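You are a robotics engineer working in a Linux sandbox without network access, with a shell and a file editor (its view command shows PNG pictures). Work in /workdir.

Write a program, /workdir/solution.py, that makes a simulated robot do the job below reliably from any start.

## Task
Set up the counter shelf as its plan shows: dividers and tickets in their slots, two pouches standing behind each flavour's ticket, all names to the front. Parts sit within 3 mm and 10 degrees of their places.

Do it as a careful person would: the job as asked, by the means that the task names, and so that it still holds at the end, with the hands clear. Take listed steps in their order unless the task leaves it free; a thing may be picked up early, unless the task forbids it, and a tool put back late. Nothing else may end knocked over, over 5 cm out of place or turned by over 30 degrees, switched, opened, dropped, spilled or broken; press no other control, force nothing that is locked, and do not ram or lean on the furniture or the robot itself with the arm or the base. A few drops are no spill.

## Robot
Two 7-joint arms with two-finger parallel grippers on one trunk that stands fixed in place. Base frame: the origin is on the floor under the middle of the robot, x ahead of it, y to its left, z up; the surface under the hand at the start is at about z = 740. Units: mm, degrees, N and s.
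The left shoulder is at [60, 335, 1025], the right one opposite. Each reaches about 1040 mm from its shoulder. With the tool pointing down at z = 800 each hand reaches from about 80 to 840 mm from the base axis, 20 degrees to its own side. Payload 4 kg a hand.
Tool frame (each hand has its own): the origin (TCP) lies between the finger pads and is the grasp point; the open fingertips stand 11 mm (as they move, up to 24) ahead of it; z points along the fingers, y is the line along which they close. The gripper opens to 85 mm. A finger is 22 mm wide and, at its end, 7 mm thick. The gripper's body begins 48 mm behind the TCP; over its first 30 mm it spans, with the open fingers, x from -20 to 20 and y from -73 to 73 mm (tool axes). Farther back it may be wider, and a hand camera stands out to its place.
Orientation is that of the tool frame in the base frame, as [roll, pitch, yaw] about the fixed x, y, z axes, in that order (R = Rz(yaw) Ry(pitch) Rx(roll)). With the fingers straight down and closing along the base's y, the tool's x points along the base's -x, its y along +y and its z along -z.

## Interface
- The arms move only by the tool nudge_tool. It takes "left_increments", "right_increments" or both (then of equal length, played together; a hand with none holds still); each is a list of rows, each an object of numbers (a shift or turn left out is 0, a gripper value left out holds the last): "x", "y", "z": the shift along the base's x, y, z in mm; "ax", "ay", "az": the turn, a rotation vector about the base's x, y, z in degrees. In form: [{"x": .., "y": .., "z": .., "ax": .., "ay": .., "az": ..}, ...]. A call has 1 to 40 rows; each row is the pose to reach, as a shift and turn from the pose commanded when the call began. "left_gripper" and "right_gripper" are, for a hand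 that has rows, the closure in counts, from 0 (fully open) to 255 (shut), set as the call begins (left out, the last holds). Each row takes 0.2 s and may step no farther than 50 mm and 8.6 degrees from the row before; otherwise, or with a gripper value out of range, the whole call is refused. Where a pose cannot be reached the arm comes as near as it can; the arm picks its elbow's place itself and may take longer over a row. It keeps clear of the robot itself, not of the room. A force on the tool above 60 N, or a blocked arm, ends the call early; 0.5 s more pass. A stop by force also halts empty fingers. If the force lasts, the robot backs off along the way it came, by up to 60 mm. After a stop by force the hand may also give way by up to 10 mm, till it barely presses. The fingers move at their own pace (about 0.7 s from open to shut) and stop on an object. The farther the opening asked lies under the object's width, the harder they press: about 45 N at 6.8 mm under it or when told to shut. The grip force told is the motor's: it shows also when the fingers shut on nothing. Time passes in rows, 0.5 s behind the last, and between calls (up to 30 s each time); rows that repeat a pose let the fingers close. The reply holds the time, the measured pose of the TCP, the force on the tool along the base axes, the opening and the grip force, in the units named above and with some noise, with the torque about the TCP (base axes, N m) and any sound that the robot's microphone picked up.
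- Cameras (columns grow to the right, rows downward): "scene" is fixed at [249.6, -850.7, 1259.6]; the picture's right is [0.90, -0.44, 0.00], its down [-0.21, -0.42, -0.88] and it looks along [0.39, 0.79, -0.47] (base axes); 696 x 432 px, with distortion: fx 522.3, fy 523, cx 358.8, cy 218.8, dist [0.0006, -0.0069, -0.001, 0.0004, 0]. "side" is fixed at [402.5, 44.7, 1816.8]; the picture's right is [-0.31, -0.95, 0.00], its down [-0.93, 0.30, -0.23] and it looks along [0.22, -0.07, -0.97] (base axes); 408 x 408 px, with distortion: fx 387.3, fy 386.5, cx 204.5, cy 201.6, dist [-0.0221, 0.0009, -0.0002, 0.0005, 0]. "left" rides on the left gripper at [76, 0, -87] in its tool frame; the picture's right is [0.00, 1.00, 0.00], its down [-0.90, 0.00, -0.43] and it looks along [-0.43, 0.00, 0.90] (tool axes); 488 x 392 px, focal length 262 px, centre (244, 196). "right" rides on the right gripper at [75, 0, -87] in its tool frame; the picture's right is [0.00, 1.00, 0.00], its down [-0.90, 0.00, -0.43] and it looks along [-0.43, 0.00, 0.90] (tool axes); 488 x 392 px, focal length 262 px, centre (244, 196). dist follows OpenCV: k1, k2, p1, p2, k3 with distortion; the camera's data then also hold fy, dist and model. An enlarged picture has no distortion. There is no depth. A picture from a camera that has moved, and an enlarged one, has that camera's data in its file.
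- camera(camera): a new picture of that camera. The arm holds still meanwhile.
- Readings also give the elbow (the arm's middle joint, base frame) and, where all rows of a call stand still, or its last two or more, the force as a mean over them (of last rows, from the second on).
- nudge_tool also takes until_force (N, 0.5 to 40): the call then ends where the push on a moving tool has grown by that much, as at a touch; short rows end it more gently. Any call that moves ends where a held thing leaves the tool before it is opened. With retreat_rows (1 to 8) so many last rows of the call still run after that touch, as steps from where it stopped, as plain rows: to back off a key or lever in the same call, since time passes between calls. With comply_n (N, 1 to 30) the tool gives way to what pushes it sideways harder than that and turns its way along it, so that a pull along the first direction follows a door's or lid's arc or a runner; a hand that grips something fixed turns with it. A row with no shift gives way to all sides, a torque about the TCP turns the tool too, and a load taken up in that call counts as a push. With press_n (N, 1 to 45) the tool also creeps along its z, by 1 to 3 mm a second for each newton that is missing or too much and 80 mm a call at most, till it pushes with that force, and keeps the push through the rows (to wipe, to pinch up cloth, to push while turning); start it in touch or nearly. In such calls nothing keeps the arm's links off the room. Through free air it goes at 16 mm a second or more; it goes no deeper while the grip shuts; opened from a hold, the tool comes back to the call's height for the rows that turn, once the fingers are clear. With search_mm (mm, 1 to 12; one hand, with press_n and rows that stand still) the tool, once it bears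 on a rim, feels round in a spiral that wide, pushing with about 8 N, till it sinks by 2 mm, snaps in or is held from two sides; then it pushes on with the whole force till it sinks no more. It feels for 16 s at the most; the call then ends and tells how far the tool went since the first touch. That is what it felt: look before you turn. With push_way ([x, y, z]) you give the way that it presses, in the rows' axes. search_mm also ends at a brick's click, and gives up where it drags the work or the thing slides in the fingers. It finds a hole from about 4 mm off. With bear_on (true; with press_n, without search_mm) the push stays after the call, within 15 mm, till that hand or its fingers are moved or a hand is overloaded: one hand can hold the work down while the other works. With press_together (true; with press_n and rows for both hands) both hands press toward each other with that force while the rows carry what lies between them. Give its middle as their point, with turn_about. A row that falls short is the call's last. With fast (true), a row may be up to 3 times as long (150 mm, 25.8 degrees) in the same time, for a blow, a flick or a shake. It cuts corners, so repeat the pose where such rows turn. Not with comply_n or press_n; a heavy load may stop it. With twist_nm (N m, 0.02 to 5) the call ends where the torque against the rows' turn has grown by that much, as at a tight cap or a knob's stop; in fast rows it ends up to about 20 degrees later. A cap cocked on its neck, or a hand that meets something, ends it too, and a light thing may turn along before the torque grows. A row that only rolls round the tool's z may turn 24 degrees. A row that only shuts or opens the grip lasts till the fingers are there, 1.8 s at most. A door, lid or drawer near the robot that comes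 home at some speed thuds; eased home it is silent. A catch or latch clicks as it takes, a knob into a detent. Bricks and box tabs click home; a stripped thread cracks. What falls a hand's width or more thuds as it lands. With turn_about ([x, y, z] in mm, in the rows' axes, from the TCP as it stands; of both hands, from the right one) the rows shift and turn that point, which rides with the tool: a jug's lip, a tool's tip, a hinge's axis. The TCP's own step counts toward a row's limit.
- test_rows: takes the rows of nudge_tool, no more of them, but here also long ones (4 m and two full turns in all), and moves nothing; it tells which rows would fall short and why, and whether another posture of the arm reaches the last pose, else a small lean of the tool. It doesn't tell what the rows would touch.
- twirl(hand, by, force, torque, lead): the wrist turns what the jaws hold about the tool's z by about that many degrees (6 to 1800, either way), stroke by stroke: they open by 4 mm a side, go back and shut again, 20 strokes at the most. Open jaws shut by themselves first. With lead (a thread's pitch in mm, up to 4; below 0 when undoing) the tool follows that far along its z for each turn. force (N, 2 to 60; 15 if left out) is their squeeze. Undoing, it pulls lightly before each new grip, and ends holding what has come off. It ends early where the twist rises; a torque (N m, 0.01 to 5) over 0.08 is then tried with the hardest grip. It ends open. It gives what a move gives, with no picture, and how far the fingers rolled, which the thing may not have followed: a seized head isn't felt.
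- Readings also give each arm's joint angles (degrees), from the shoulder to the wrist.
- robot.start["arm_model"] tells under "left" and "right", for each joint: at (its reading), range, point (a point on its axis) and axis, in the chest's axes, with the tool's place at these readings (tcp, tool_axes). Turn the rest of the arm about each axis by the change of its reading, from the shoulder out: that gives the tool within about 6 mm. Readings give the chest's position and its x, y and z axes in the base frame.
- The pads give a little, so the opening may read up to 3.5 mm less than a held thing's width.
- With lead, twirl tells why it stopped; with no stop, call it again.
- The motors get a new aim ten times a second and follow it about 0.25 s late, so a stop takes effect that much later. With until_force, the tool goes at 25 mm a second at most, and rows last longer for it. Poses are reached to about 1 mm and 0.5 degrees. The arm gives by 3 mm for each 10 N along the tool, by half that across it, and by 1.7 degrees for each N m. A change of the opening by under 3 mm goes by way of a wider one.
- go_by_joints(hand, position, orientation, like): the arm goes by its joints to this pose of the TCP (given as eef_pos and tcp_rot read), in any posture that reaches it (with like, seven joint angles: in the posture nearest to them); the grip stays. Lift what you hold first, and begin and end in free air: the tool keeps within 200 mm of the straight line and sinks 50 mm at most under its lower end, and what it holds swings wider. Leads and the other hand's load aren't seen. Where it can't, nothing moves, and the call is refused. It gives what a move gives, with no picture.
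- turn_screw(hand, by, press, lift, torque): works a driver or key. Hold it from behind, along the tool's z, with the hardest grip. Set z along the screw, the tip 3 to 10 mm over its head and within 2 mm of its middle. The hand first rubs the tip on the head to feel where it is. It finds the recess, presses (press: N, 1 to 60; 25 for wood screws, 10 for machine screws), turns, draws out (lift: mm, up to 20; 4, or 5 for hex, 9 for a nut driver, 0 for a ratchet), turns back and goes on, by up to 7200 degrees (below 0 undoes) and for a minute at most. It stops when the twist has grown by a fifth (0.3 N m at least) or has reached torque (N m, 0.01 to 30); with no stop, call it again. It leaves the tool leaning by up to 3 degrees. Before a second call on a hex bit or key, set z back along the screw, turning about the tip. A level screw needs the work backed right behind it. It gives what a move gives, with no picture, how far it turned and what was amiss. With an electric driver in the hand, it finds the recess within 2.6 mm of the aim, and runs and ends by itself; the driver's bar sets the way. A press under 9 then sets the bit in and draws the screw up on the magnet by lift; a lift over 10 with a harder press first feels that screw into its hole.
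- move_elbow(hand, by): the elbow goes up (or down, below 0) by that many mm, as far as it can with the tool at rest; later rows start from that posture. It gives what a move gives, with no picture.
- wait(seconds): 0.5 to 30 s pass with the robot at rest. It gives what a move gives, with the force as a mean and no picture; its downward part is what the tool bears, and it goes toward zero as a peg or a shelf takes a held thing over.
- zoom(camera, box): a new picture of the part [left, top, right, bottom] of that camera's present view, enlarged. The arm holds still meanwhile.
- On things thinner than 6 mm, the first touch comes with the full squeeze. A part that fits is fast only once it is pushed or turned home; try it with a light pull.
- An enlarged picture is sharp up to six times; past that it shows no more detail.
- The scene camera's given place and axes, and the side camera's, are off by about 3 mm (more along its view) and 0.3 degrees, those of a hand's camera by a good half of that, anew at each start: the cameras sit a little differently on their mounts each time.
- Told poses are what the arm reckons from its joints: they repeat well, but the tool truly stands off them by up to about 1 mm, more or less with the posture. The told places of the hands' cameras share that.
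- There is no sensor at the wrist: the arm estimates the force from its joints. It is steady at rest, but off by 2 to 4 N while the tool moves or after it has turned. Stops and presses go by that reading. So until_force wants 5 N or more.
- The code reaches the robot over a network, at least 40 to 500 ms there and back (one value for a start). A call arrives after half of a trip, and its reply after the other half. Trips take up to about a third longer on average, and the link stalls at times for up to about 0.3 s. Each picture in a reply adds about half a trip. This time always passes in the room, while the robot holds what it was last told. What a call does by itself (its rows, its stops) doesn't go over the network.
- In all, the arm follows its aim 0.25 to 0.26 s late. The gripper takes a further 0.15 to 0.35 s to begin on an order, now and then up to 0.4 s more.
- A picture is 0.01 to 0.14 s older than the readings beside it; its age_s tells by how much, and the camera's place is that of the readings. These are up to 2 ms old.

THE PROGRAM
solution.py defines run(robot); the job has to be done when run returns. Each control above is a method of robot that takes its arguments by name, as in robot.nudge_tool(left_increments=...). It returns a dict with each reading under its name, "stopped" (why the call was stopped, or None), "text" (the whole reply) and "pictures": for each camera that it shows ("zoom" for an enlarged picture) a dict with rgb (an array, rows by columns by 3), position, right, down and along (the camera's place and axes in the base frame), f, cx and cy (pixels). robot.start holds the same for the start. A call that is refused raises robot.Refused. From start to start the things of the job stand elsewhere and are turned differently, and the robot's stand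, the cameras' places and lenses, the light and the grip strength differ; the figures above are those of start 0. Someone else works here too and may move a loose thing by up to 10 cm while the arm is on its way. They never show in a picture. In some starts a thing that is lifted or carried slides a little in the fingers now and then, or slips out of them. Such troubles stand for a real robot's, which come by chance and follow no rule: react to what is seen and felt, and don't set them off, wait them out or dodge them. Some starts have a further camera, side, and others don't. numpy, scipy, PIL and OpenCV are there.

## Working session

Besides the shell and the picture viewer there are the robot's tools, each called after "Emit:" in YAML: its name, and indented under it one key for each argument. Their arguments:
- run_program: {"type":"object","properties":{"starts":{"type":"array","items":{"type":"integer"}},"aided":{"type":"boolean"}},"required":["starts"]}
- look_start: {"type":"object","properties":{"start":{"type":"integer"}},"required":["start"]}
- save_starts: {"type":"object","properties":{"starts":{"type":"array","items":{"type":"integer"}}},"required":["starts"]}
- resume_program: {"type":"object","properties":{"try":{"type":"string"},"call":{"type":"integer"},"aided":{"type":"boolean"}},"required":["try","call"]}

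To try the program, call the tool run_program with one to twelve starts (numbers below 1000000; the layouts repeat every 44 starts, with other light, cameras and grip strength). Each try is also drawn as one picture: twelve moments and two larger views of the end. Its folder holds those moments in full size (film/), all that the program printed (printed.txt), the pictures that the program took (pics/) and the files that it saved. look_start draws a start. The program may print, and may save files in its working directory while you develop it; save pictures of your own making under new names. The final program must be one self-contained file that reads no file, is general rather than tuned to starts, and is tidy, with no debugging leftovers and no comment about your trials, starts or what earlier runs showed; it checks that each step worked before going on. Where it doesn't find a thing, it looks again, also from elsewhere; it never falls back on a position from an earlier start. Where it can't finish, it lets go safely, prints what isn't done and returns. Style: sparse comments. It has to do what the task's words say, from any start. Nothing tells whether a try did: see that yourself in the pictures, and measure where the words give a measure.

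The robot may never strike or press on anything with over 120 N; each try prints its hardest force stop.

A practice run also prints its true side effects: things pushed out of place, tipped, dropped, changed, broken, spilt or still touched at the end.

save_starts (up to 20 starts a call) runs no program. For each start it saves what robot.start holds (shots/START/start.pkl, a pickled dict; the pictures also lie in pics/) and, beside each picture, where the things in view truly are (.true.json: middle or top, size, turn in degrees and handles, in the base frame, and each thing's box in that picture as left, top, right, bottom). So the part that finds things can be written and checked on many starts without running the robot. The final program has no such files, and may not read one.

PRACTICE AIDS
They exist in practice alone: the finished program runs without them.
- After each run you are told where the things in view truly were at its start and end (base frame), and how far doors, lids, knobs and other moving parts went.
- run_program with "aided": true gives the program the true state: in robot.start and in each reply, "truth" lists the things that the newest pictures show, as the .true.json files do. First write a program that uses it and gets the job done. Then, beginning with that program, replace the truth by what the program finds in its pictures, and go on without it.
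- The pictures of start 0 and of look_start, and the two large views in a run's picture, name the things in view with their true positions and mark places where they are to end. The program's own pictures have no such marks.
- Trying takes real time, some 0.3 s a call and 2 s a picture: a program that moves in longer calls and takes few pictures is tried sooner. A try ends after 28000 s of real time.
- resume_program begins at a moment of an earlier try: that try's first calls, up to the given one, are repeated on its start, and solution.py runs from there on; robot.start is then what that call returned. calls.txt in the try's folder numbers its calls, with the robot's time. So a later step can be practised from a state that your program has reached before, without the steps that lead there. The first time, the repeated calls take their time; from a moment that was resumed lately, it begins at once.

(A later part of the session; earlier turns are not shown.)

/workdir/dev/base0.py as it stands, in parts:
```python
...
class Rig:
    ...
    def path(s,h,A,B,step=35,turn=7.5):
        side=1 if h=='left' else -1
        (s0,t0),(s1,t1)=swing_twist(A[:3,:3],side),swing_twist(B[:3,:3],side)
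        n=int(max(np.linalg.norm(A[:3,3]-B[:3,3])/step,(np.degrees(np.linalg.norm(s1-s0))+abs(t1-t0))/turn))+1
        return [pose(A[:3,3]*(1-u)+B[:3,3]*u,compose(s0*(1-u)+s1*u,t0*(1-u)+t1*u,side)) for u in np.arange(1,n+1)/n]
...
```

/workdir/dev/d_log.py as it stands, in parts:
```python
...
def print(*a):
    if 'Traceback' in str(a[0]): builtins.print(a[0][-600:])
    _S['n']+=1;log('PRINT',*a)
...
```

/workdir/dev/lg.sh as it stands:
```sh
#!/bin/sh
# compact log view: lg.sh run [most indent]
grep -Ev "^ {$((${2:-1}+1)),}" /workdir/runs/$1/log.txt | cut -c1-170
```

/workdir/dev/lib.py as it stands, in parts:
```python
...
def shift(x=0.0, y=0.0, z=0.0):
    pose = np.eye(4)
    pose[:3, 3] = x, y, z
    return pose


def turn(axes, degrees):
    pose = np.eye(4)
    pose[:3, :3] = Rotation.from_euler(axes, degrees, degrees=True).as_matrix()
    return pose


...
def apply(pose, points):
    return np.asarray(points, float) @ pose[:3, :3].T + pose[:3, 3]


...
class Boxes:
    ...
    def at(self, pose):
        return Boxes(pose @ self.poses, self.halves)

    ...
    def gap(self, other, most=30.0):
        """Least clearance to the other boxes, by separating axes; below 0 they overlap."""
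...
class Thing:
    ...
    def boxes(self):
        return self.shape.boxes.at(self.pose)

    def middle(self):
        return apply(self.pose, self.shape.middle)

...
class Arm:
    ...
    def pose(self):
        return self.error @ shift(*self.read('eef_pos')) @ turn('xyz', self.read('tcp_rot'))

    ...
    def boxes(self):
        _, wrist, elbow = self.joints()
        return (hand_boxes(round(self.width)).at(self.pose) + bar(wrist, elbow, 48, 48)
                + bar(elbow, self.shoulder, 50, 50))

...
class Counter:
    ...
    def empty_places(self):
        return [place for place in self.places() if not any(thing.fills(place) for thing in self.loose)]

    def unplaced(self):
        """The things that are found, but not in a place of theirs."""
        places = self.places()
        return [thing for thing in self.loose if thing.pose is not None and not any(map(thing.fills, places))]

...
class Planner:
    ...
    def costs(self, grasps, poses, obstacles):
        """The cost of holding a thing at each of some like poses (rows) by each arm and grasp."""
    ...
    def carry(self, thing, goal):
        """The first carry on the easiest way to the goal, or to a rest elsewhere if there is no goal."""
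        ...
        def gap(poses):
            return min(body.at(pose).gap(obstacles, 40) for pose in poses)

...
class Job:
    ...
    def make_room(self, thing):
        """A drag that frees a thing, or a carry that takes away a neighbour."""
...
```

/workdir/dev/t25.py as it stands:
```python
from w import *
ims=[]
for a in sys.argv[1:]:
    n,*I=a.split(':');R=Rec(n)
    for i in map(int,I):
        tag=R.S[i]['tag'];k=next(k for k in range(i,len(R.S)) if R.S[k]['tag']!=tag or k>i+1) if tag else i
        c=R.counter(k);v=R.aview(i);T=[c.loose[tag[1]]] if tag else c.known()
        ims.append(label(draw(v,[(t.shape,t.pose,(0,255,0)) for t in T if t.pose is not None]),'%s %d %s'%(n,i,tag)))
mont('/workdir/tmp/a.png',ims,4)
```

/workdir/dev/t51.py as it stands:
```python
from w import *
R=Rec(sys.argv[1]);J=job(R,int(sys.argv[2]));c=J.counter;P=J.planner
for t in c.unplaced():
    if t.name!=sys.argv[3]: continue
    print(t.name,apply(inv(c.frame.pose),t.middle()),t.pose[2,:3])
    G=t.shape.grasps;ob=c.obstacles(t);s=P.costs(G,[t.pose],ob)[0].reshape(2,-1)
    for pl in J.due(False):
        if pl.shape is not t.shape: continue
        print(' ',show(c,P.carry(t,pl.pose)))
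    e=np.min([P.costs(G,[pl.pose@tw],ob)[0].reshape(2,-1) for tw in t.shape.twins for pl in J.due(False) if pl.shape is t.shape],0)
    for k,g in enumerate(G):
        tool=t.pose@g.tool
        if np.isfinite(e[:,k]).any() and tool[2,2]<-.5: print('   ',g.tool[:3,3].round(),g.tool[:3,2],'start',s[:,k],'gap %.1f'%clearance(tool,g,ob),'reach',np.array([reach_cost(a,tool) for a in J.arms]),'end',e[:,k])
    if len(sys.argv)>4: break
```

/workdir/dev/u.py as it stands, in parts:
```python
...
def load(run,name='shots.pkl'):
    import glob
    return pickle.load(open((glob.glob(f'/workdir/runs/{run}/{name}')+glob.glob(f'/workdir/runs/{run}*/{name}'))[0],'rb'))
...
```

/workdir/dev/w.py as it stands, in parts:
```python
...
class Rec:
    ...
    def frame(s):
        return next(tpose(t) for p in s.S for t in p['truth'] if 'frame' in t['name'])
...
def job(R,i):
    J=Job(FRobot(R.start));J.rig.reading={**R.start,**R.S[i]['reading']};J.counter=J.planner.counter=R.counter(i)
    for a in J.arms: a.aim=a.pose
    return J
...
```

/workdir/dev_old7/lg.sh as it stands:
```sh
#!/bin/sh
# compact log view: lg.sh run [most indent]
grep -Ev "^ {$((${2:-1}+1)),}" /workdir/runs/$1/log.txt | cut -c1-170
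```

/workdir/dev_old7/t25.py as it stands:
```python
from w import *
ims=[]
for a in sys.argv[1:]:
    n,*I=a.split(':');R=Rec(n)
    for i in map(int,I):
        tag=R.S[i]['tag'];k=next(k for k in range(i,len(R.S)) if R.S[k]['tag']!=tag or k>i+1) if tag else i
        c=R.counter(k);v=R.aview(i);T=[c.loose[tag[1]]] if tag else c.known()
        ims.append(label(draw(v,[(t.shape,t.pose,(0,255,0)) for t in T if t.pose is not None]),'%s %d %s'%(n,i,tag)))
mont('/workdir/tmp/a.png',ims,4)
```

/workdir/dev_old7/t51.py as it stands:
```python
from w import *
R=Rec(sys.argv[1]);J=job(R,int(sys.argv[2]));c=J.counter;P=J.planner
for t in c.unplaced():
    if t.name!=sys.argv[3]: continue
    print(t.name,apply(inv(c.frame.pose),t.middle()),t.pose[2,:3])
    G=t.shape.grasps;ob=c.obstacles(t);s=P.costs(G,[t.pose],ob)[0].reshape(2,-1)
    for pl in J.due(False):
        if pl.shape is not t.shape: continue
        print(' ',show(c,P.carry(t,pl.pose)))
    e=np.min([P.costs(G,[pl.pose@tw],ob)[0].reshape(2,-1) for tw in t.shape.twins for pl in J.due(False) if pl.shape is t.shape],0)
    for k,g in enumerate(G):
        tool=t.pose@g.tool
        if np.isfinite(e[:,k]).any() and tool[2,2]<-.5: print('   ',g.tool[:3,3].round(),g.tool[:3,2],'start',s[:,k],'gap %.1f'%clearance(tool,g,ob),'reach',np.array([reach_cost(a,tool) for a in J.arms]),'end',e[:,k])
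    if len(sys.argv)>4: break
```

```bash
cd /workdir/dev; ./lg.sh 019_start23 | grep -v CONFIRM | cut -c1-170 | sed -n 30,75p; python3 t25.py 019_start23:72:73:74:75:134:135:136:137; python3 t51.py 019_start23 72 divider | head -40
```

```text
CARRY divider r w0 [-1 92 39] to [22 -183 16] up [1 -92 -39] $-0.7
 AT 134 [21.6 -142.4 16.1] up [0 -91 -41] ERR [-0.4 -0.4 0.1] y-90 t68/114 e0.98 c0.76 a0.69 o0.2
 AT 136 [25.2 -164.2 16.9] up [-1 -94 -35] ERR [-0.8 -0.2 0.9] y-91 t67/110 e0.90 c0.71 a0.78 o0.2
 FIND 142+24 gathiya ticket [118.9 -145.2 25.1] up [0 25 97] ERR [-0.1 -0.2 -0.9] y-91 t14/14 e0.95 c0.76 a1.13 o0.7
SURVEY 140-166 t677 cpu 29 frame moved 0.2 missing []
 NOPLAN divider True None 0.3s
CARRY divider l w0 [-1 92 40] to [26 -205 16] up [1 -92 -40] $-1.9
 AT 166 [25.9 -164.2 15.4] up [0 -92 -39] ERR [-0.1 -0.2 -0.6] y-91 t67/113 e0.96 c0.73 a0.64 o0.2
 AT 168 [29.2 -180 15.5] up [0 -92 -39] ERR [0.2 0 -0.5] y-94 t68/113 e0.98 c0.72 a0.66 o0.2
 FIND 174+24 aloo ticket [121 -207.6 26] ERR [1 -0.6 0] y-94 t0/0 e0.90 c0.48 a1.04 o0.0
SURVEY 172-198 t807 cpu 19 frame moved 0.4 missing []
 NOPLAN divider True None 0.3s
CARRY divider r w0 [0 92 39] to [29 -220 15] up [0 -92 -39] $-1.6
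 AT 198 [27.6 -180.1 16.3] up [1 -91 -41] ERR [-1.4 -0.1 0.3] y-94 t68/114 e0.97 c0.76 a0.81 o0.2
 AT 200 [31.4 -204.7 16.3] up [1 -90 -44] ERR [-1.6 0.3 0.3] y-98 t67/116 e0.98 c0.69 a0.86 o0.2
 FIND 206+24 rack [11.1 -196.9 8] e0.66 c0.61 a2.97 o0.0
 FIND 206+24 aloo ticket [122.9 -236.4 26] ERR [0.9 -0.4 0] y-98 t0/0 e0.90 c0.54 a0.75 o0.0
 FIND 206+24 pudina ticket [-100.1 -154.7 26] ERR [-0.1 0.3 0] y-98 t0/0 e0.81 c0.41 a1.32 o0.0
 FIND 206+24 gathiya ticket [128.2 -191.2 24.8] up [-1 26 -97] ERR [0.2 -0.2 -1.2] y-98 t14/165 e0.92 c0.81 a1.09 o0.6
SURVEY 204-230 t928 cpu 44 frame moved 0.4 missing []
 NOPLAN divider True None 0.3s
CARRY divider l w0 [0 92 40] to [33 -245 16] up [0 -92 -40] $-1.4
 AT 230 [31.8 -204.3 14.2] up [0 -92 -39] ERR [-1.2 0.7 -1.8] y-98 t67/113 e0.94 c0.73 a0.58 o0.3
 AT 232 [28.8 -228.2 13.9] up [1 -92 -38] ERR [-1.2 0.8 -2.1] y-98 t68/113 e0.95 c0.71 a0.57 o0.3
SURVEY 236-250 t1031 cpu 8 frame moved 0.2 missing []
CARRY divider r w36 [87 50 0] to [47 -202 59] up [-100 0 0] $21.1
 AT 250 [31.3 -226.5 13.8] up [1 -92 -39] ERR [1.3 2.5 -2.2] y-98 t68/113 e0.95 c0.84 a0.74 o0.3
 AT 262 [47.4 -201.8 59] up [-100 0 0] ERR [-0.6 -0.8 0] y-99 t90/90 e0.97 c0.83 a0.62 o0.1
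CARRY divider l w3 [64 0 -77] to [-176 -349 18] $13.3
 AT 266 [47.5 -201 59] up [-100 0 0] ERR [-0.5 0 0] y-99 t90/90 e0.96 c0.96 a0.32 o0.1
 AT 274 [-174.5 -348.1 18] e0.89 c0.69 a0.24 o0.2
CARRY divider r w3 [17 0 -98] to [90 9 32] $0.6
 AT 278 [-176.3 -348.1 18] e0.94 c0.57 a0.27 o0.2
 AT 286 [90 9 32] ERR [0 -1 0] y90 t180/0 e0.86 c0.15 a0.35 o0.0
CARRY aloo ticket l w3 [0 0 -100] to [-135 -56 32] $0.7
 AT 290 [122.3 -238.5 26] ERR [-0.7 -0.5 0] y-98 t0/0 e0.92 c0.93 a0.07 o0.0
PRINT TESTDROP from [-7 -147 121]
 FIND 296+24 aloo ticket [64.7 -188.8 33.3] up [-28 1 96] ERR [-0.3 0.2 -0.7] y-95 t17/16 e0.91 c0.65 a1.23 o0.2
SURVEY 294-320 t1329 cpu 26 frame moved 0.3 missing []
CARRY aloo ticket l w3 [17 0 -98] to [-135 -56 32] $0.8
 AT 320 [66.3 -189.4 26] ERR [1.3 -0.4 -8] y-95 t17/0 e0.76 c0.39 a0.08 o0.8
PRINT the aloo ticket needs another grasp
SURVEY 324-338 t1407 cpu 8 frame moved 0.3 missing []
CARRY aloo ticket l w3 [17 0 -98] to [-135 -56 32] $1.1
 AT 338 [64.6 -188.6 33] up [-28 3 96] ERR [-0.4 0.4 -1] y-95 t17/16 e0.91 c0.64 a0.11 o0.2
 AT 346 [-135 -55.9 32] ERR [1 0.1 0] y-90 t0/0 e0.92 c0.89 a0.15 o0.0
divider [  17.34 -142.08   26.  ] [-0.  0.  1.]
  None
  None
    [-22.   0.  37.] [ 0.77  0.   -0.64] start [inf inf] gap -4.5 reach [1.28  inf] end [1.92  inf]
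    [-19.   0.  40.] [ 0.64  0.   -0.77] start [inf inf] gap -3.1 reach [0.59  inf] end [1.86  inf]
    [-14.   0.  43.] [ 0.5   0.   -0.87] start [inf inf] gap -2.7 reach [0.64  inf] end [1.01  inf]
    [-9.  0. 44.] [ 0.34  0.   -0.94] start [inf inf] gap -2.5 reach [0.28  inf] end [0.58  inf]
    [-5.  0. 44.] [ 0.17  0.   -0.98] start [inf inf] gap -2.3 reach [ 0. inf] end [0.79  inf]
    [ 0.  0. 43.] [-0. -0. -1.] start [inf inf] gap -2.1 reach [inf inf] end [ inf 0.69]
    [ 0.  0. 43.] [-0. -0. -1.] start [inf inf] gap -2.1 reach [ 0. inf] end [ inf 0.69]
    [ 5.  0. 44.] [-0.17 -0.   -0.98] start [inf inf] gap -2.1 reach [inf inf] end [0.79  inf]
    [ 9.  0. 44.] [-0.34 -0.   -0.94] start [inf inf] gap -2.3 reach [inf inf] end [0.58  inf]
    [14.  0. 43.] [-0.5  -0.   -0.87] start [inf inf] gap -2.6 reach [inf inf] end [1.01  inf]
    [19.  0. 40.] [-0.64 -0.   -0.77] start [inf inf] gap -3.0 reach [inf inf] end [1.86  inf]
    [22.  0. 37.] [-0.77 -0.   -0.64] start [inf inf] gap -4.5 reach [inf inf] end [1.92  inf]
    [37.  0. 43.] [-0. -0. -1.] start [inf inf] gap -3.6 reach [inf inf] end [2.6 inf]
    [42.  0. 44.] [-0.17 -0.   -0.98] start [inf inf] gap -3.6 reach [inf inf] end [1.44  inf]
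    [46.  0. 44.] [-0.34 -0.   -0.94] start [inf inf] gap -3.6 reach [inf inf] end [1.8 inf]
    [51.  0. 43.] [-0.5  -0.   -0.87] start [inf inf] gap -3.6 reach [inf inf] end [2.51  inf]
    [56.  0. 40.] [-0.64 -0.   -0.77] start [inf inf] gap -3.6 reach [inf inf] end [4.44  inf]
    [-56.   0.  40.] [ 0.64  0.   -0.77] start [inf inf] gap -5.0 reach [0.67  inf] end [4.44  inf]
    [-51.   0.  43.] [ 0.5   0.   -0.87] start [inf inf] gap -4.8 reach [0.63  inf] end [2.51  inf]
    [-46.   0.  44.] [ 0.34  0.   -0.94] start [inf inf] gap -4.5 reach [0.39  inf] end [1.8 inf]
    [-42.   0.  44.] [ 0.17  0.   -0.98] start [inf inf] gap -4.3 reach [0.01  inf] end [1.44  inf]
    [-37.   0.  43.] [-0. -0. -1.] start [inf inf] gap -4.1 reach [ 0. inf] end [2.6 inf]
divider [   0.26 -152.28   26.  ] [-0.  0.  1.]
  None
  None
    [-22.   0.  37.] [ 0.77  0.   -0.64] start [inf inf] gap -4.0 reach [1.86  inf] end [1.92  inf]
    [-19.   0.  40.] [ 0.64  0.   -0.77] start [inf inf] gap -3.6 reach [1.02  inf] end [1.86  inf]
    [-14.   0.  43.] [ 0.5   0.   -0.87] start [inf inf] gap -3.3 reach [1.02  inf] end [1.01  inf]
    [-9.  0. 44.] [ 0.34  0.   -0.94] start [inf inf] gap -3.0 reach [0.56  inf] end [0.58  inf]
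    [-5.  0. 44.] [ 0.17  0.   -0.98] start [inf inf] gap -2.8 reach [0.02  inf] end [0.79  inf]
    [ 0.  0. 43.] [-0. -0. -1.] start [inf inf] gap -2.6 reach [inf inf] end [ inf 0.69]
    [ 0.  0. 43.] [-0. -0. -1.] start [inf inf] gap -2.6 reach [ 0. inf] end [ inf 0.69]
    [ 5.  0. 44.] [-0.17 -0.   -0.98] start [inf inf] gap -2.5 reach [inf inf] end [0.79  inf]
    [ 9.  0. 44.] [-0.34 -0.   -0.94] start [inf inf] gap -2.4 reach [inf inf] end [0.58  inf]
    [14.  0. 43.] [-0.5  -0.   -0.87] start [inf inf] gap -2.3 reach [inf inf] end [1.01  inf]
    [19.  0. 40.] [-0.64 -0.   -0.77] start [inf inf] gap -2.4 reach [inf inf] end [1.86  inf]
    [22.  0. 37.] [-0.77 -0.   -0.64] start [inf inf] gap -4.5 reach [inf inf] end [1.92  inf]
```

View /workdir/tmp/a.png

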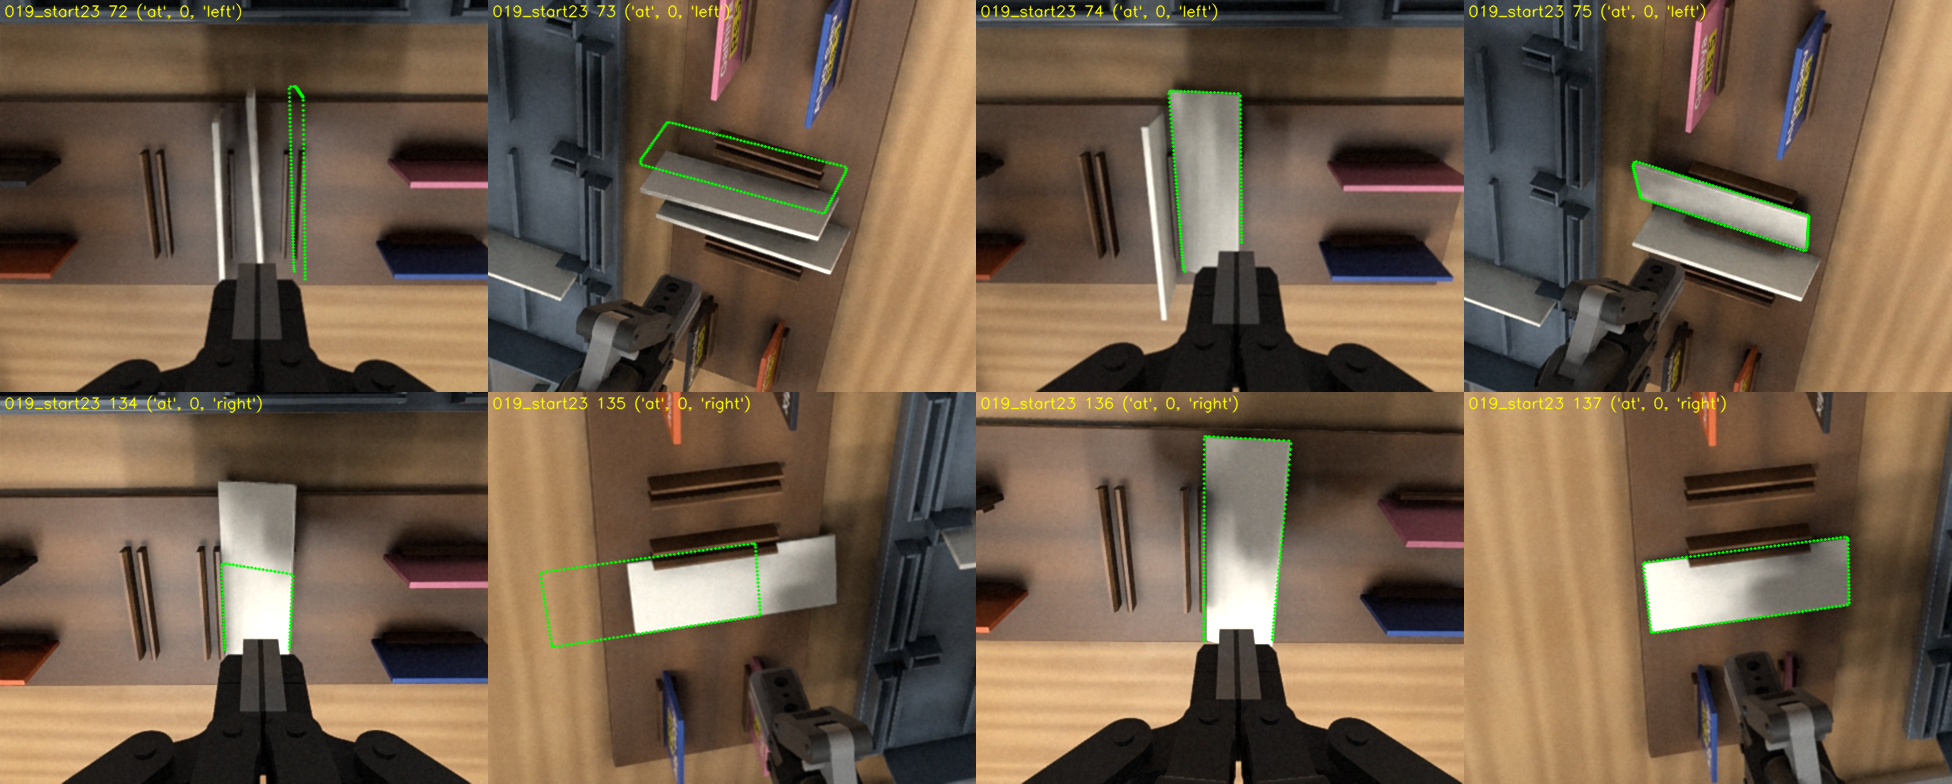

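```bash
cd /workdir/dev; cat t64.py; cat w.py; cat d_drop.py; cat mkdrop.py; ls /workdir/runs 2>/dev/null | tail -50 | tr '\n' ' '; ls /workdir; df -h /workdir | tail -1
```

```text
# planner coverage: RUN index kind count
from w import *
R=Rec(sys.argv[1]);i=int(sys.argv[2]);rng=np.random.default_rng(int(sys.argv[5]));ok=0;costs=[];t0=time.time()
while R.S[i]["tag"] or R.S[i]["f"]>263: i-=1
for k in range(int(sys.argv[4])):
    J=job(R,i);c=J.counter;t=[t for t in c.unplaced() if sys.argv[3] in t.name][0];sh=t.shape;t.drags=0
    while 1:
        p=c.frame.pose@shift(rng.uniform(-330,330),rng.uniform(-330,100))@turn('z',rng.uniform(0,360))@sh.stances[rng.integers(2)+(sys.argv[3]=='pouch')]@shift(*-sh.middle)
        p=c.settled(sh,p)
        for _ in range(5):
            if sh.boxes.at(p).gap(c.obstacles(t))<-(4 if sys.argv[3]=='pouch' else .1): p=shift(z=2)@p
        if sh.boxes.at(p).gap(c.obstacles(t))>-(4 if sys.argv[3]=='pouch' else .1): break
    t.pose=p;goal=[q for q in c.empty_places() if q.shape is sh][0]
    cr=J.planner.carry(t,goal.pose)
    if cr: ok+=1;costs.append(cr.cost)
    else:
        m=J.make_room(t)
        print(apply(inv(c.frame.pose),t.middle()).round(),round(np.degrees(np.arctan2(*(inv(c.frame.pose)@p)[1::-1,0]))),'rest',bool(J.planner.carry(t,None)),m and (m.thing.name[:12],int(m.grasp.width),round(m.cost)))
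print(sys.argv[1:],ok,np.percentile(costs,(10,50,90)),round(time.time()-t0))
"""replay helpers for runs recorded with the full job"""
from v import *
import lib
class Rec:
    def __init__(s,name): s.name=name;s.start,s.S=load(name)
    def view(s,i):
        p=dict(s.S[i]);p['rgb']=cv2.imdecode(p['png'],1);g=p['gain'] if np.ndim(p['gain']) else next(q['gain'] for q in s.S if q['cam']==p['cam'] and np.ndim(q['gain']))
        v=View(p,p['pose'].copy(),g,Boxes(*p['boxes']));v.p=p;v.index=i;return v
    def aview(s,i):
        v=s.view(i);v.pose=s.S[i].get('anchored',v.pose);return v
    def counter(s,i):
        p=s.S[i];c=C;c.card.pose=p['card'];c.front=p['front'];c.table=Boxes(*p['table'])
        for t,(n,pose) in zip(c.fixtures+c.loose,p['known']): t.pose=pose
        for t,f in zip(c.fixtures+c.loose,p.get('former',())): t.former=f
        return c
    def arms(s,i):
        a,b=FArm(s,i),FArm(s,i+1);a.other,b.other=b,a;return a
    def true(s,i,name,n=2):
        return [t for p in s.S[i:i+n] for t in p['truth'] or () if tname(t)==name]
    def frame(s):
        return next(tpose(t) for p in s.S for t in p['truth'] if 'frame' in t['name'])
    def err(s,i,thing,pose=None,n=2):
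        pose=thing.pose if pose is None else pose
        m=apply(inv(C.frame.pose)@pose,thing.shape.middle);F=s.frame()
        T=s.true(i,thing.name,n)
        if not T: return np.full(3,np.nan),None
        t=min(T,key=lambda t:norm(apply(inv(F),t['centre'])-m));return m-apply(inv(F),t['centre']),t
    def tagged(s,kind):
        L=[i for i,p in enumerate(s.S) if p['tag'] and p['tag'][0]==kind and p['cam']==p['tag'][2]]
        return L
class FArm:
    def __init__(s,R,i):
        p=R.S[i];s.R,s.i,s.name=R,i,p['cam'];s.pose=p['T'][s.name];s.width=p['w'][s.name];s.camera=s;s.load=None;s.error=np.eye(4)
        if s.name in p['hold']: k,g=p['hold'][s.name];s.load=C.loose[k];s.grasp=Grasp(*g)
        r=p['reading'];s.error=s.pose@inv(shift(*r[s.name+'_eef_pos'])@turn('xyz',r[s.name+'_tcp_rot']))
    def look(s,pts=None): s.v=s.R.view(s.i);return s.v
    def correct(s,e): s.pose=e@inv(s.error)@s.pose;s.error=e
PAL=(np.array([[np.exp(l+(2*r+y)/3),np.exp(l+(y-r)/3),np.exp(l-(r+2*y)/3)] for l,r,y,*_ in COLOURS.values()])-12)
def label(im,s): cv2.putText(im,s,(4,16),0,.5,(0,255,255),1,cv2.LINE_AA);return im
class FRobot:
    Refused=KeyError
    def __init__(s,start): s.start=start
def job(R,i):
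    J=Job(FRobot(R.start));J.rig.reading={**R.start,**R.S[i]['reading']};J.counter=J.planner.counter=R.counter(i)
    for a in J.arms: a.aim=a.pose
    return J
def show(c,k): return k and '%s %s w%d %s to %s up %s $%.1f'%(k.thing.name,k.arm.name,k.grasp.width,k.grasp.tool[:3,2],apply(inv(c.frame.pose)@k.target,k.thing.shape.middle).round(),k.target[2,:3],k.cost)

_S['limit']=5000;_S['most']=30;_S['drops']=0
_MODES={(507, 195, 1001): 'plates', (495, 224, 1064): 'plates', (452, 302, 1065): 'pouches', (452, 84, 1090): 'pouches'}
_rng=np.random.default_rng(int(time.time()*1000)%100000)
def _go(self,*poses,_o=Arm.go,**k):
    mode=next((m for p,m in _MODES.items() if norm(np.subtract(p,self.rig.robot.start['left_eef_pos']))<2),None)
    if k.get('mm')==28 and self.load and mode==('pouches' if 'pouch' in self.load.name else 'plates') and _S['drops']<4 and not getattr(self.load,'dropped',0) and _rng.random()<.75:
        path=self.glide([self.aim,*poses,poses[-1]],28);i=int(_rng.integers(max(1,len(path)-1)));_S['drops']+=1;self.load.dropped=1
        if i: _o(self,*path[:i],mm=40)
        w=self.opening;self.rig.call('nudge_tool',**self.rows((path+path[-1:]*3)[i:i+4]),**{self.name+'_gripper':int(max(0,(FULLY_OPEN-self.width-8)/.336))})
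        self.aim=self.pose;self.set_opening(w);raise Setback('TESTDROP from %s'%apply(inv(_S['job'].counter.frame.pose),self.pose[:3,3]).round())
    return _o(self,*poses,**k)
Arm.go=_go
# mkdrop.py limit plates:0,1 pouches:2,3  -> d_drop.py
import sys,pickle
modes={}
for a in sys.argv[2:]:
    k,L=a.split(':')
    for n in L.split(','): modes[tuple(round(float(x)) for x in pickle.load(open(f'/workdir/shots/{n}/start.pkl','rb'))['left_eef_pos'])]=k
open('/workdir/dev/d_drop.py','w').write('''
_S['limit']=%s;_S['most']=30;_S['drops']=0
_MODES=%r
_rng=np.random.default_rng(int(time.time()*1000)%%100000)
def _go(self,*poses,_o=Arm.go,**k):
    mode=next((m for p,m in _MODES.items() if norm(np.subtract(p,self.rig.robot.start['left_eef_pos']))<2),None)
    if k.get('mm')==28 and self.load and mode==('pouches' if 'pouch' in self.load.name else 'plates') and _S['drops']<4 and not getattr(self.load,'dropped',0) and _rng.random()<.75:
        path=self.glide([self.aim,*poses,poses[-1]],28);i=int(_rng.integers(max(1,len(path)-1)));_S['drops']+=1;self.load.dropped=1
        if i: _o(self,*path[:i],mm=40)
        w=self.opening;self.rig.call('nudge_tool',**self.rows((path+path[-1:]*3)[i:i+4]),**{self.name+'_gripper':int(max(0,(FULLY_OPEN-self.width-8)/.336))})
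        self.aim=self.pose;self.set_opening(w);raise Setback('TESTDROP from %%s'%%apply(inv(_S['job'].counter.frame.pose),self.pose[:3,3]).round())
    return _o(self,*poses,**k)
Arm.go=_go
'''%(sys.argv[1],modes))
009_start6 009_start7 009_start8 010_start3 011_start0 011_start1 011_start2 011_start3 011_start4 011_start5 011_start6 011_start7 011_start8 011_start9 012_start0 012_start1 012_start2 012_start3 012_start4 012_start5 012_start6 012_start8 013_start1 013_start6 014_start10 014_start11 014_start6 015_start10 015_start11 015_start12 015_start13 015_start14 015_start15 015_start16 015_start17 015_start18 015_start19 015_start20 015_start21 016_start16 017_start16 018_start16 019_start10 019_start18 019_start19 019_start22 019_start23 019_start24 019_start25 019_start26 dev
dev_old1
dev_old2
dev_old3
dev_old4
dev_old5
dev_old6
dev_old7
pics
runs
shots
solution.py
start0
tmp
/dev/vda        252G   11G   71G  13% /
```

```bash
cd /workdir/dev; cat > t70.py <<'EOF'
# synthetic resting poses of a dropped plate: RUN index kind count seed
from w import *
import pickle,os
R=Rec(sys.argv[1]);i=int(sys.argv[2]);kind=sys.argv[3];n=int(sys.argv[4]);rng=np.random.default_rng(int(sys.argv[5]))
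while R.S[i]["tag"] or R.S[i]["f"]>263: i-=1
def fresh():
    J=job(R,i);c=J.counter;t=[t for t in c.unplaced() if kind in t.name][0];t.drags=0
    for q in c.loose: q.hemmed_in=False
    return J,c,t
J,c,t=fresh();sh=t.shape;ob=c.boxes(t)+c.table
def drop(p):
    lo,hi=740,840
    b=lambda z:sh.boxes.at(shift(z=z-740)@p).gap(ob,3)
    z=800
    while True:
        g=b(z)
        if g<0.05: return z
        z-=g
name='/workdir/tmp/poses_%s.pkl'%'_'.join(sys.argv[1:6])
if not os.path.exists(name):
    P=[]
    while len(P)<n:
        x=rng.uniform(-100,100) if kind=='divider' else rng.uniform(-150,150);y=rng.uniform(-190,20) if kind=='divider' else rng.uniform(-190,-30)
        base=c.frame.pose@shift(x,y)@turn('z',(90 if kind=='divider' else 0)+rng.normal(0,15));st=sh.stances[rng.integers(2)]
        f=lambda a:base@turn('xy',a)@st@shift(*-sh.middle)
        a=np.zeros(2);z=drop(f(a))
        for s in np.geomspace(8,.5,120):
            b=a+rng.normal(0,s,2)*(1,.4);zb=drop(f(b))
            if zb<z: a,z=b,zb
        if z<799: P.append(shift(z=z-740)@f(a))
    pickle.dump(P,open(name,'wb'))
P=pickle.load(open(name,'rb'));costs=[];t0=time.time()
for p in P:
    J,c,t=fresh();t.pose=p;goal=[q for q in c.empty_places() if q.shape is sh][0]
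    cr=J.planner.carry(t,goal.pose)
    if cr: costs.append(cr.cost)
    if not cr or len(sys.argv)>6:
        m=cr or J.make_room(t)
        print(apply(inv(c.frame.pose),t.middle()).round(),'yaw',round(np.degrees(np.arctan2(*(inv(c.frame.pose)@p)[1::-1,0]))),'slopes',np.degrees(np.arcsin(p[2,[0,2]])).round(),'PLAN' if cr else '','rest',bool(J.planner.carry(t,None)),m and (m.thing.name[:12],m.thing is t,int(m.grasp.width),round(m.cost)))
print(sys.argv[1:],len(costs),np.percentile(costs,(10,50,90)),round(time.time()-t0))
EOF
cat v.py | head -30; grep -n "^ *FRAME\|CARRY" /workdir/runs/019_start25/log.txt | head -5; (time python3 t70.py 019_start25 45 divider 30 0 > /workdir/tmp/o1.txt 2>&1 &) ; python3 t70.py 019_start25 85 ticket 30 0; sleep 20; cat /workdir/tmp/o1.txt
```

```text
import subprocess,sys,json,glob,time
subprocess.run([sys.executable,'/workdir/dev/build.py','lib.py','p1_geom.py','p2_shapes.py','p3_vision.py','p4_arm.py','p5_counter.py','p6_job.py'],check=True)
from u import *
from lib import *
np.set_printoptions(precision=2,suppress=True,linewidth=170)
def camT(p):
    T=shift(*p['position']);T[:3,:3]=Rotation.from_matrix(np.c_[p['right'],p['down'],p['along']]).as_matrix();return T
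def tpose(t):
    c=shift(*t['centre'])@turn('z',t['yaw']+(90 if 'divider' in t['name'] else 0))
    if t['tilt']>45: c=c@turn('x',t['tilt']*np.sign(t['yaw']))
    c=c@shift(z=-t['size'][2]/2)
    if 'frame' in t['name']: c[2,3]=740
    return c
def draw(v,items,cover=Boxes(),sc=1,im=None):
    if im is None: im=cv2.resize(np.clip(v.rgb[...,::-1]*1.15,0,255).astype('u1'),None,fx=sc,fy=sc,interpolation=cv2.INTER_CUBIC)
    for sh,T,col in items:
        ch=v.visible_outline(sh,T,cover)
        for u in (v.project(apply(T,sh.outline.points[ch]))[0]+.5)*sc-.5: cv2.circle(im,tuple((u*16).round().astype(int)),14,col,-1,cv2.LINE_AA,4)
    return im
def gain_of(p): return WOOD/np.median(p['rgb'][:90].reshape(-1,3),0).astype('f')
def tname(t): return t['name'].replace('small ','').replace('row ','').replace('counter shelf ','')
class Run:
    def __init__(s,name):
        s.name=name;s.start,s.S=load(name); s.gain={}
        for i,p in enumerate(s.S):
            if p['f']<263 and p['cam'] not in s.gain: s.gain[p['cam']]=balance(cv2.imdecode(p['png'],1).astype('f'))
        s.things=s.start.get('truth') or []
        s.frame=tpose(s.things[0]) if s.things else None
    def view(s,i):
        p=dict(s.S[i]);p['rgb']=cv2.imdecode(p['png'],1);v=View(p,p['pose'].copy(),s.gain[p['cam']],Boxes(*p['boxes']));v.p=p;v.index=i;return v
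36:CARRY divider l w3 [17 0 -98] to [-90 9 32] $0.7
59:  FRAME 1.4
62:CARRY divider r w3 [17 0 -98] to [0 9 32] $0.8
85:  FRAME 0.5
87:CARRY divider r w3 [17 0 -98] to [90 9 32] $0.8
[141. -39.  23.] yaw 7 slopes [-2. 22.]  rest False ('ratlami sev ', True, 0, -1)
[141. -31.  20.] yaw 0 slopes [ 0. 15.]  rest False ('ratlami sev ', True, 0, 2)
[146. -35.  22.] yaw 7 slopes [ -2. -18.]  rest False ('ratlami sev ', True, 0, 0)
['019_start25', '85', 'ticket', '30', '0'] 27 [ 3.29 11.32 14.68] 80
[  69. -173.   14.] yaw 90 slopes [  0. -13.]  rest False ('divider', True, 0, -2)
[ -23. -155.   18.] yaw 89 slopes [-0.  0.]  rest False ('divider', True, 0, -3)
[  42. -139.   17.] yaw 102 slopes [ -4. -15.]  rest False ('divider', True, 0, 0)
[ -44. -156.   14.] yaw 82 slopes [ 0. 15.]  rest False ('divider', True, 0, -3)
['019_start25', '45', 'divider', '30', '0'] 26 [15.48 19.67 23.03] 70
real	1m14.763s
user	1m10.724s
sys	0m1.843s
```

```bash
cd /workdir/runs; awk '/ AT 140 /,/SURVEY 178/' 019_start24/log.txt | sed -E 's/ q \[[^]]*\] E -?[0-9]+ -?[0-9]+//' | cut -c1-150 | head -50; echo; awk '/ AT 264 /,/SURVEY 302/' 019_start18/log.txt | sed -E 's/ q \[[^]]*\] E -?[0-9]+ -?[0-9]+//' | cut -c1-150 | head -45
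```

```text
 AT 140 [-101 -128 26] ERR [0 0 0] y-89 t0/0 e0.82 c0.19 a0.17 o0.0
    593.2 r n [522.2 30.8 825.6] F [0 0 0] w 20.4 0.0
    595.5 r n {until_force: 12} [522.9 31.2 790.3] F [0 -1 0] w 20.4 0.1
    597.2 r n {right_gripper: 255} [522.9 31.2 790.5] F [0 -1 0] w 2.9 24.8
    599.1 r n {until_force: 15} [522.8 30.9 816] F [0 1 -2] w 2.9 24.4
    602.4 r n [592.3 -206.5 862] F [0 0 1] w 2.9 24.9
  LOAD 142 [134.6 -57.7 100.8] up [2 0 100] ERR [-2.4 -1.7 2.8] y-90 t0/1 change [2.8 0.1 -3.8 0 -0.7 0] anchor [-2.3 -2.1 -0.1]
    604.7 r n [594.1 -207.1 858.5] F [0 1 0] w 2.9 24.6
    607.4 r n {until_force: 10} [593.9 -206.8 813.2] F [-1 0 1] w 2.9 25.1
  LOAD 144 [134.6 -56.7 52] ERR [-2.4 -2.7 3] y-90 t1/0 change [0 0.1 0 0 0 0] anchor [-3.1 -2.2 -0.1]
    609.5 r n [594.7 -207.5 812.2] F [0 0 1] w 2.9 24.8
    611.3 r n {until_force: 10} [595.4 -206.8 808.3] F [-2 0 0] w 2.9 24.7 row 5: FORCE
  LOAD 146 [131.9 -55.2 48.5] up [-3 0 100] ERR [-5.1 -2.2 4.5] y-90 t0/1 change [2.5 0 -1.4 0 1.5 0] anchor [-3.1 -2.4 -0.1]
    613.6 r n {until_force: 10} [593.5 -210 811.8] F [1 0 0] w 2.9 24.7
  LOAD 148 [135.4 -57.3 51.8] ERR [-5.6 -2.3 5.8] y-90 t1/0 change [0 0.1 0 0 0 0] anchor [-3.2 -2.3 -0.2]
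    615.7 r n [594.6 -210.3 810.6] F [2 0 -1] w 2.9 25.4
    617.2 r n {until_force: 10} [595.1 -210.3 810.3] F [-2 0 2] w 2.9 25.0 row 4: FORCE
  LOAD 150 [135.9 -55.4 50.3] ERR [-5.1 -2.4 6.3] y-90 t1/0 change [0 0 0 0 0 0] anchor [-2.9 -2.5 -0.2]
    619.4 r n {until_force: 10} [593.8 -208.7 811.7] F [1 1 0] w 2.9 24.7
  LOAD 152 [134.2 -56.7 51.6] ERR [-5.8 -2.7 5.6] y-90 t1/0 change [0 0.1 0 0 0 0] anchor [-3.2 -2.3 -0.3]
    621.7 r n [592.3 -208.1 811.4] F [1 1 -1] w 2.9 25.0
    623.2 r n {until_force: 10} [593.1 -208 808.9] F [0 0 -1] w 2.9 24.4 row 4: FORCE
  LOAD 154 [133.4 -57.5 48.8] ERR [-5.6 -2.5 5.8] y-90 t2/1 change [0 0 0 0 0 0] anchor [-3.2 -2.1 -0.2]
    625.7 r n {until_force: 10} [594.3 -209.4 812.4] F [-1 0 0] w 2.9 25.3
  LOAD 156 [134.7 -56.2 52.4] ERR [-5.3 -2.2 6.4] y-90 t1/0 change [0 0 0 0 0 0] anchor [-3.1 -2.3 -0.1]
    627.9 r n [595.8 -211.2 811.2] F [-1 1 0] w 2.9 24.6
    629.5 r n {until_force: 10} [595.9 -211 810] F [1 0 4] w 2.9 25.0 row 4: FORCE
  LOAD 158 [136.2 -54.8 49.7] ERR [-5.8 -2.8 5.7] y-90 t1/0 change [0 -0.1 0.1 0 0 0] anchor [-3.2 -2.3 -0.3]
    631.8 r n {until_force: 10} [594.4 -209.6 812.4] F [-1 0 -2] w 2.9 24.6
  LOAD 160 [135 -56.6 52.2] ERR [-5 -2.6 6.2] y-90 t1/0 change [0 0.1 0 0 0 0] anchor [-3.3 -2.3 -0.2]
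    634.1 r n [593.2 -210.2 811.1] F [1 -1 -2] w 2.9 25.4
    635.7 r n {until_force: 10} [593.7 -209.8 809.2] F [-1 1 0] w 2.9 25.0 row 5: FORCE
  LOAD 162 [135.3 -57 49] ERR [-5.7 -3 6] y-90 t1/0 change [0 0 0 0 0 0] anchor [-3.2 -2.3 -0.2]
    638.0 r n {until_force: 10} [594.2 -210.4 811.7] F [0 -1 1] w 2.9 25.3
  LOAD 164 [135.6 -56.6 51.4] ERR [-5.4 -2.6 5.4] y-90 t1/0 change [0 0 0 0 0 0] anchor [-3.2 -2.1 -0.3]
    640.2 r n [595.2 -208.9 810.7] F [1 0 1] w 2.9 24.9
    641.7 r n {until_force: 10} [596.1 -208.9 810.1] F [-1 -1 1] w 2.9 25.0 row 4: FORCE
  LOAD 166 [134.2 -54.8 49.7] ERR [-5.8 -2.8 5.7] y-90 t1/0 change [0 -0.1 0 0 0 0] anchor [-3.3 -2.2 -0.3]
PRINT the pudina ticket doesnt go in
    645.4 r n [596 -209.4 900.2] F [-1 0 0] w 2.9 24.7
  PLAN pudina ticket False (2.5, right) 1.8s
CARRY pudina ticket r w3 [1 0 -100] to [-98 -178 26] $2.5
    650.5 r n [469.1 21 851.1] F [-1 -2 0] w 2.9 24.8
  LOAD 168 [-97 -182.2 91.1] ERR [-7 -3.2 6.1] y-88 t1/0 change [0.1 0.1 0 0 0 0] anchor [-3.8 -1 0.1]
    653.0 r n [473.5 22.1 851] F [-2 -2 1] w 2.9 24.7
    655.6 r n {until_force: 10} [472.8 21.5 806] F [1 -1 -1] w 2.9 25.0
  LOAD 170 [-98.2 -178.2 45.8] ERR [-7.2 -3.2 4.8] y-88 t1/0 change [0 0.1 0 0 0 0] anchor [-3.6 -0.3 -0.1]
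    657.8 r n [472.3 20.8 804.8] F [1 0 0] w 2.9 25.0
    660.2 r n {until_force: 10} [472.7 21.5 791.9] F [0 0 1] w 2.9 25.2 row 8: FORCE
  LOAD 172 [-96.5 -178.1 34.9] up [-22 0 98] ERR [-5.5 -3.1 8.9] y-88 t0/13 change [-6 0.1 -1.5 0 12.1 0.1] anchor [-3.6 -0.3 -0.1]

 AT 264 [-19.5 -155.9 26] ERR [0.5 0.1 0] y-89 t0/0 e0.94 c0.71 a0.33 o0.0
    1081.6 l n [544.1 -52.2 826.5] F [-1 0 1] w 20.1 0.0
    1084.0 l n {until_force: 12} [550.3 -52.1 792.6] F [1 1 0] w 20.1 0.0
    1086.2 l n {left_gripper: 255} [550.3 -52.1 792.7] F [0 1 0] w 3.3 27.1
    1088.2 l n {until_force: 15} [549.9 -52 817.8] F [-2 -1 -1] w 3.3 26.7
    1091.4 l n [715 20.2 899.7] F [0 -1 0] w 3.3 26.8
  LOAD 266 [-91 8.9 133] ERR [0 -0.1 0] y-90 t1/0 change [-0.1 -0.1 -0.1 0 0 -0.1] anchor [-0.1 0.3 -0.3]
    1094.7 l n [712.1 19.8 864.3] F [0 0 0] w 3.3 26.7
    1097.5 l n {until_force: 10} [712 20.1 818.3] F [0 0 1] w 3.3 26.9
  LOAD 268 [-90.3 5.5 51.2] ERR [-0.3 -0.5 -0.8] y-90 t0/0 change [0.1 0.1 -0.1 0 0 0.1] anchor [-0.4 0.4 -0.6]
    1100.3 l n [715.6 18.9 818.2] F [0 -1 -2] w 3.3 26.8
    1102.5 l n {until_force: 10} [715.7 19.1 808.9] F [0 0 1] w 3.3 26.6 row 7: FORCE
  LOAD 270 [-89.8 9.3 41.8] ERR [0.2 0.3 -0.2] y-90 t0/0 change [0 -0.1 0 0 0 0] anchor [-0.3 0.3 -0.6]
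    1105.3 l n {until_force: 10} [711.9 20 819.2] F [0 0 0] w 3.3 26.6
  LOAD 272 [-90.3 5.3 52.1] ERR [-0.3 0.3 0.1] y-90 t0/0 change [0 0 0 0 0 0] anchor [-0.5 0.4 -0.5]
    1108.2 l n [715.4 19.8 818.2] F [0 0 0] w 3.3 26.9
    1110.5 l n {until_force: 10} [716 19.1 808.5] F [-1 -1 0] w 3.3 26.7 row 8: FORCE
  LOAD 274 [-89.4 9.6 41.6] ERR [0.6 -0.4 -0.4] y-90 t0/0 change [0 -0.1 0 0 -0.1 -0.1] anchor [-0.4 0.2 -0.5]
    1113.4 l n {until_force: 10} [711.8 20 818.4] F [1 0 0] w 3.3 27.0
  LOAD 276 [-90.7 5.2 51.2] ERR [0.3 0.2 -0.8] y-90 t1/0 change [0.1 0 -0.1 0 0.1 0] anchor [-0.6 0.5 -0.7]
    1116.0 l n [713.3 20.8 817.8] F [0 0 0] w 3.3 26.7
    1118.5 l n {until_force: 10} [714.2 19.9 806.5] F [0 1 1] w 3.3 26.8 row 9: FORCE
  LOAD 278 [-90.4 8 39.9] ERR [0.6 0 -0.1] y-90 t0/1 change [0 0.1 0 0 0 0] anchor [-0.5 0.4 -0.6]
    1121.6 l n {until_force: 10} [712.8 19.3 819] F [0 -1 0] w 3.3 26.6
  LOAD 280 [-90 6.4 52.1] ERR [0 0.4 0.1] y-90 t0/0 change [0 0 0.1 0 0 0] anchor [-0.4 0.5 -0.4]
    1124.5 l n [716.3 18.9 817.8] F [-1 0 -1] w 3.3 26.5
    1126.5 l n {until_force: 10} [716.4 18.9 808.4] F [-2 0 3] w 3.3 26.6 row 6: FORCE
  LOAD 282 [-89.3 9.9 41.3] ERR [0.7 -0.1 0.3] y-90 t0/0 change [0 -0.2 0 0 0 -0.1] anchor [-0.4 0.2 -0.7]
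    1129.4 l n {until_force: 10} [712.8 19 818.9] F [0 -1 -2] w 3.3 27.0
  LOAD 284 [-89.5 6.3 51.8] ERR [0.5 0.3 -0.2] y-90 t0/0 change [0 0 0.1 0 -0.1 0] anchor [-0.5 0.3 -0.5]
    1132.1 l n [714.4 18.2 817.5] F [0 0 -2] w 3.3 27.0
    1134.5 l n {until_force: 10} [714.2 19 806.2] F [0 0 2] w 3.3 26.8 row 8: FORCE
  LOAD 286 [-89.6 7.9 39.1] ERR [0.4 -0.1 -0.9] y-90 t1/0 change [0 0.2 -0.1 0 0 0.1] anchor [-0.4 0.4 -0.8]
    1137.5 l n {until_force: 10} [712.7 18.6 818.9] F [0 -1 0] w 3.3 27.1
  LOAD 288 [-88.7 6 51.7] ERR [0.3 0 -0.3] y-90 t1/0 change [0.1 0 -0.1 0 0.1 0] anchor [-0.6 0.2 -0.5]
    1140.5 l n [716.4 20.9 817.7] F [-2 0 -1] w 3.3 26.6
    1142.8 l n {until_force: 10} [716.4 19.5 807.4] F [-3 -1 -1] w 3.3 26.7 row 8: FORCE
  LOAD 290 [-89.9 10.1 40.6] ERR [0.1 0.1 -0.4] y-90 t0/0 change [0 -0.1 0 0 0 -0.1] anchor [-0.3 0.3 -0.5]
PRINT the divider doesnt go in
    1146.8 l n [717.1 20.7 900.9] F [0 1 -1] w 3.3 27.0
  PLAN divider False (2.6, left) 1.1s
CARRY divider l w3 [17 0 -98] to [-20 -157 26] $2.6
    1150.7 l n [549.4 -51.3 857.6] F [0 0 0] w 3.3 26.7
  LOAD 292 [-20.4 -157.1 90.8] ERR [0.6 -0.1 0.8] y-89 t0/0 change [-0.1 -0.1 0.4 0 -0.3 -0.1] anchor [-0.3 -0.1 0]
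    1153.4 l n [549.5 -51.1 857.1] F [0 0 0] w 3.3 26.4
```

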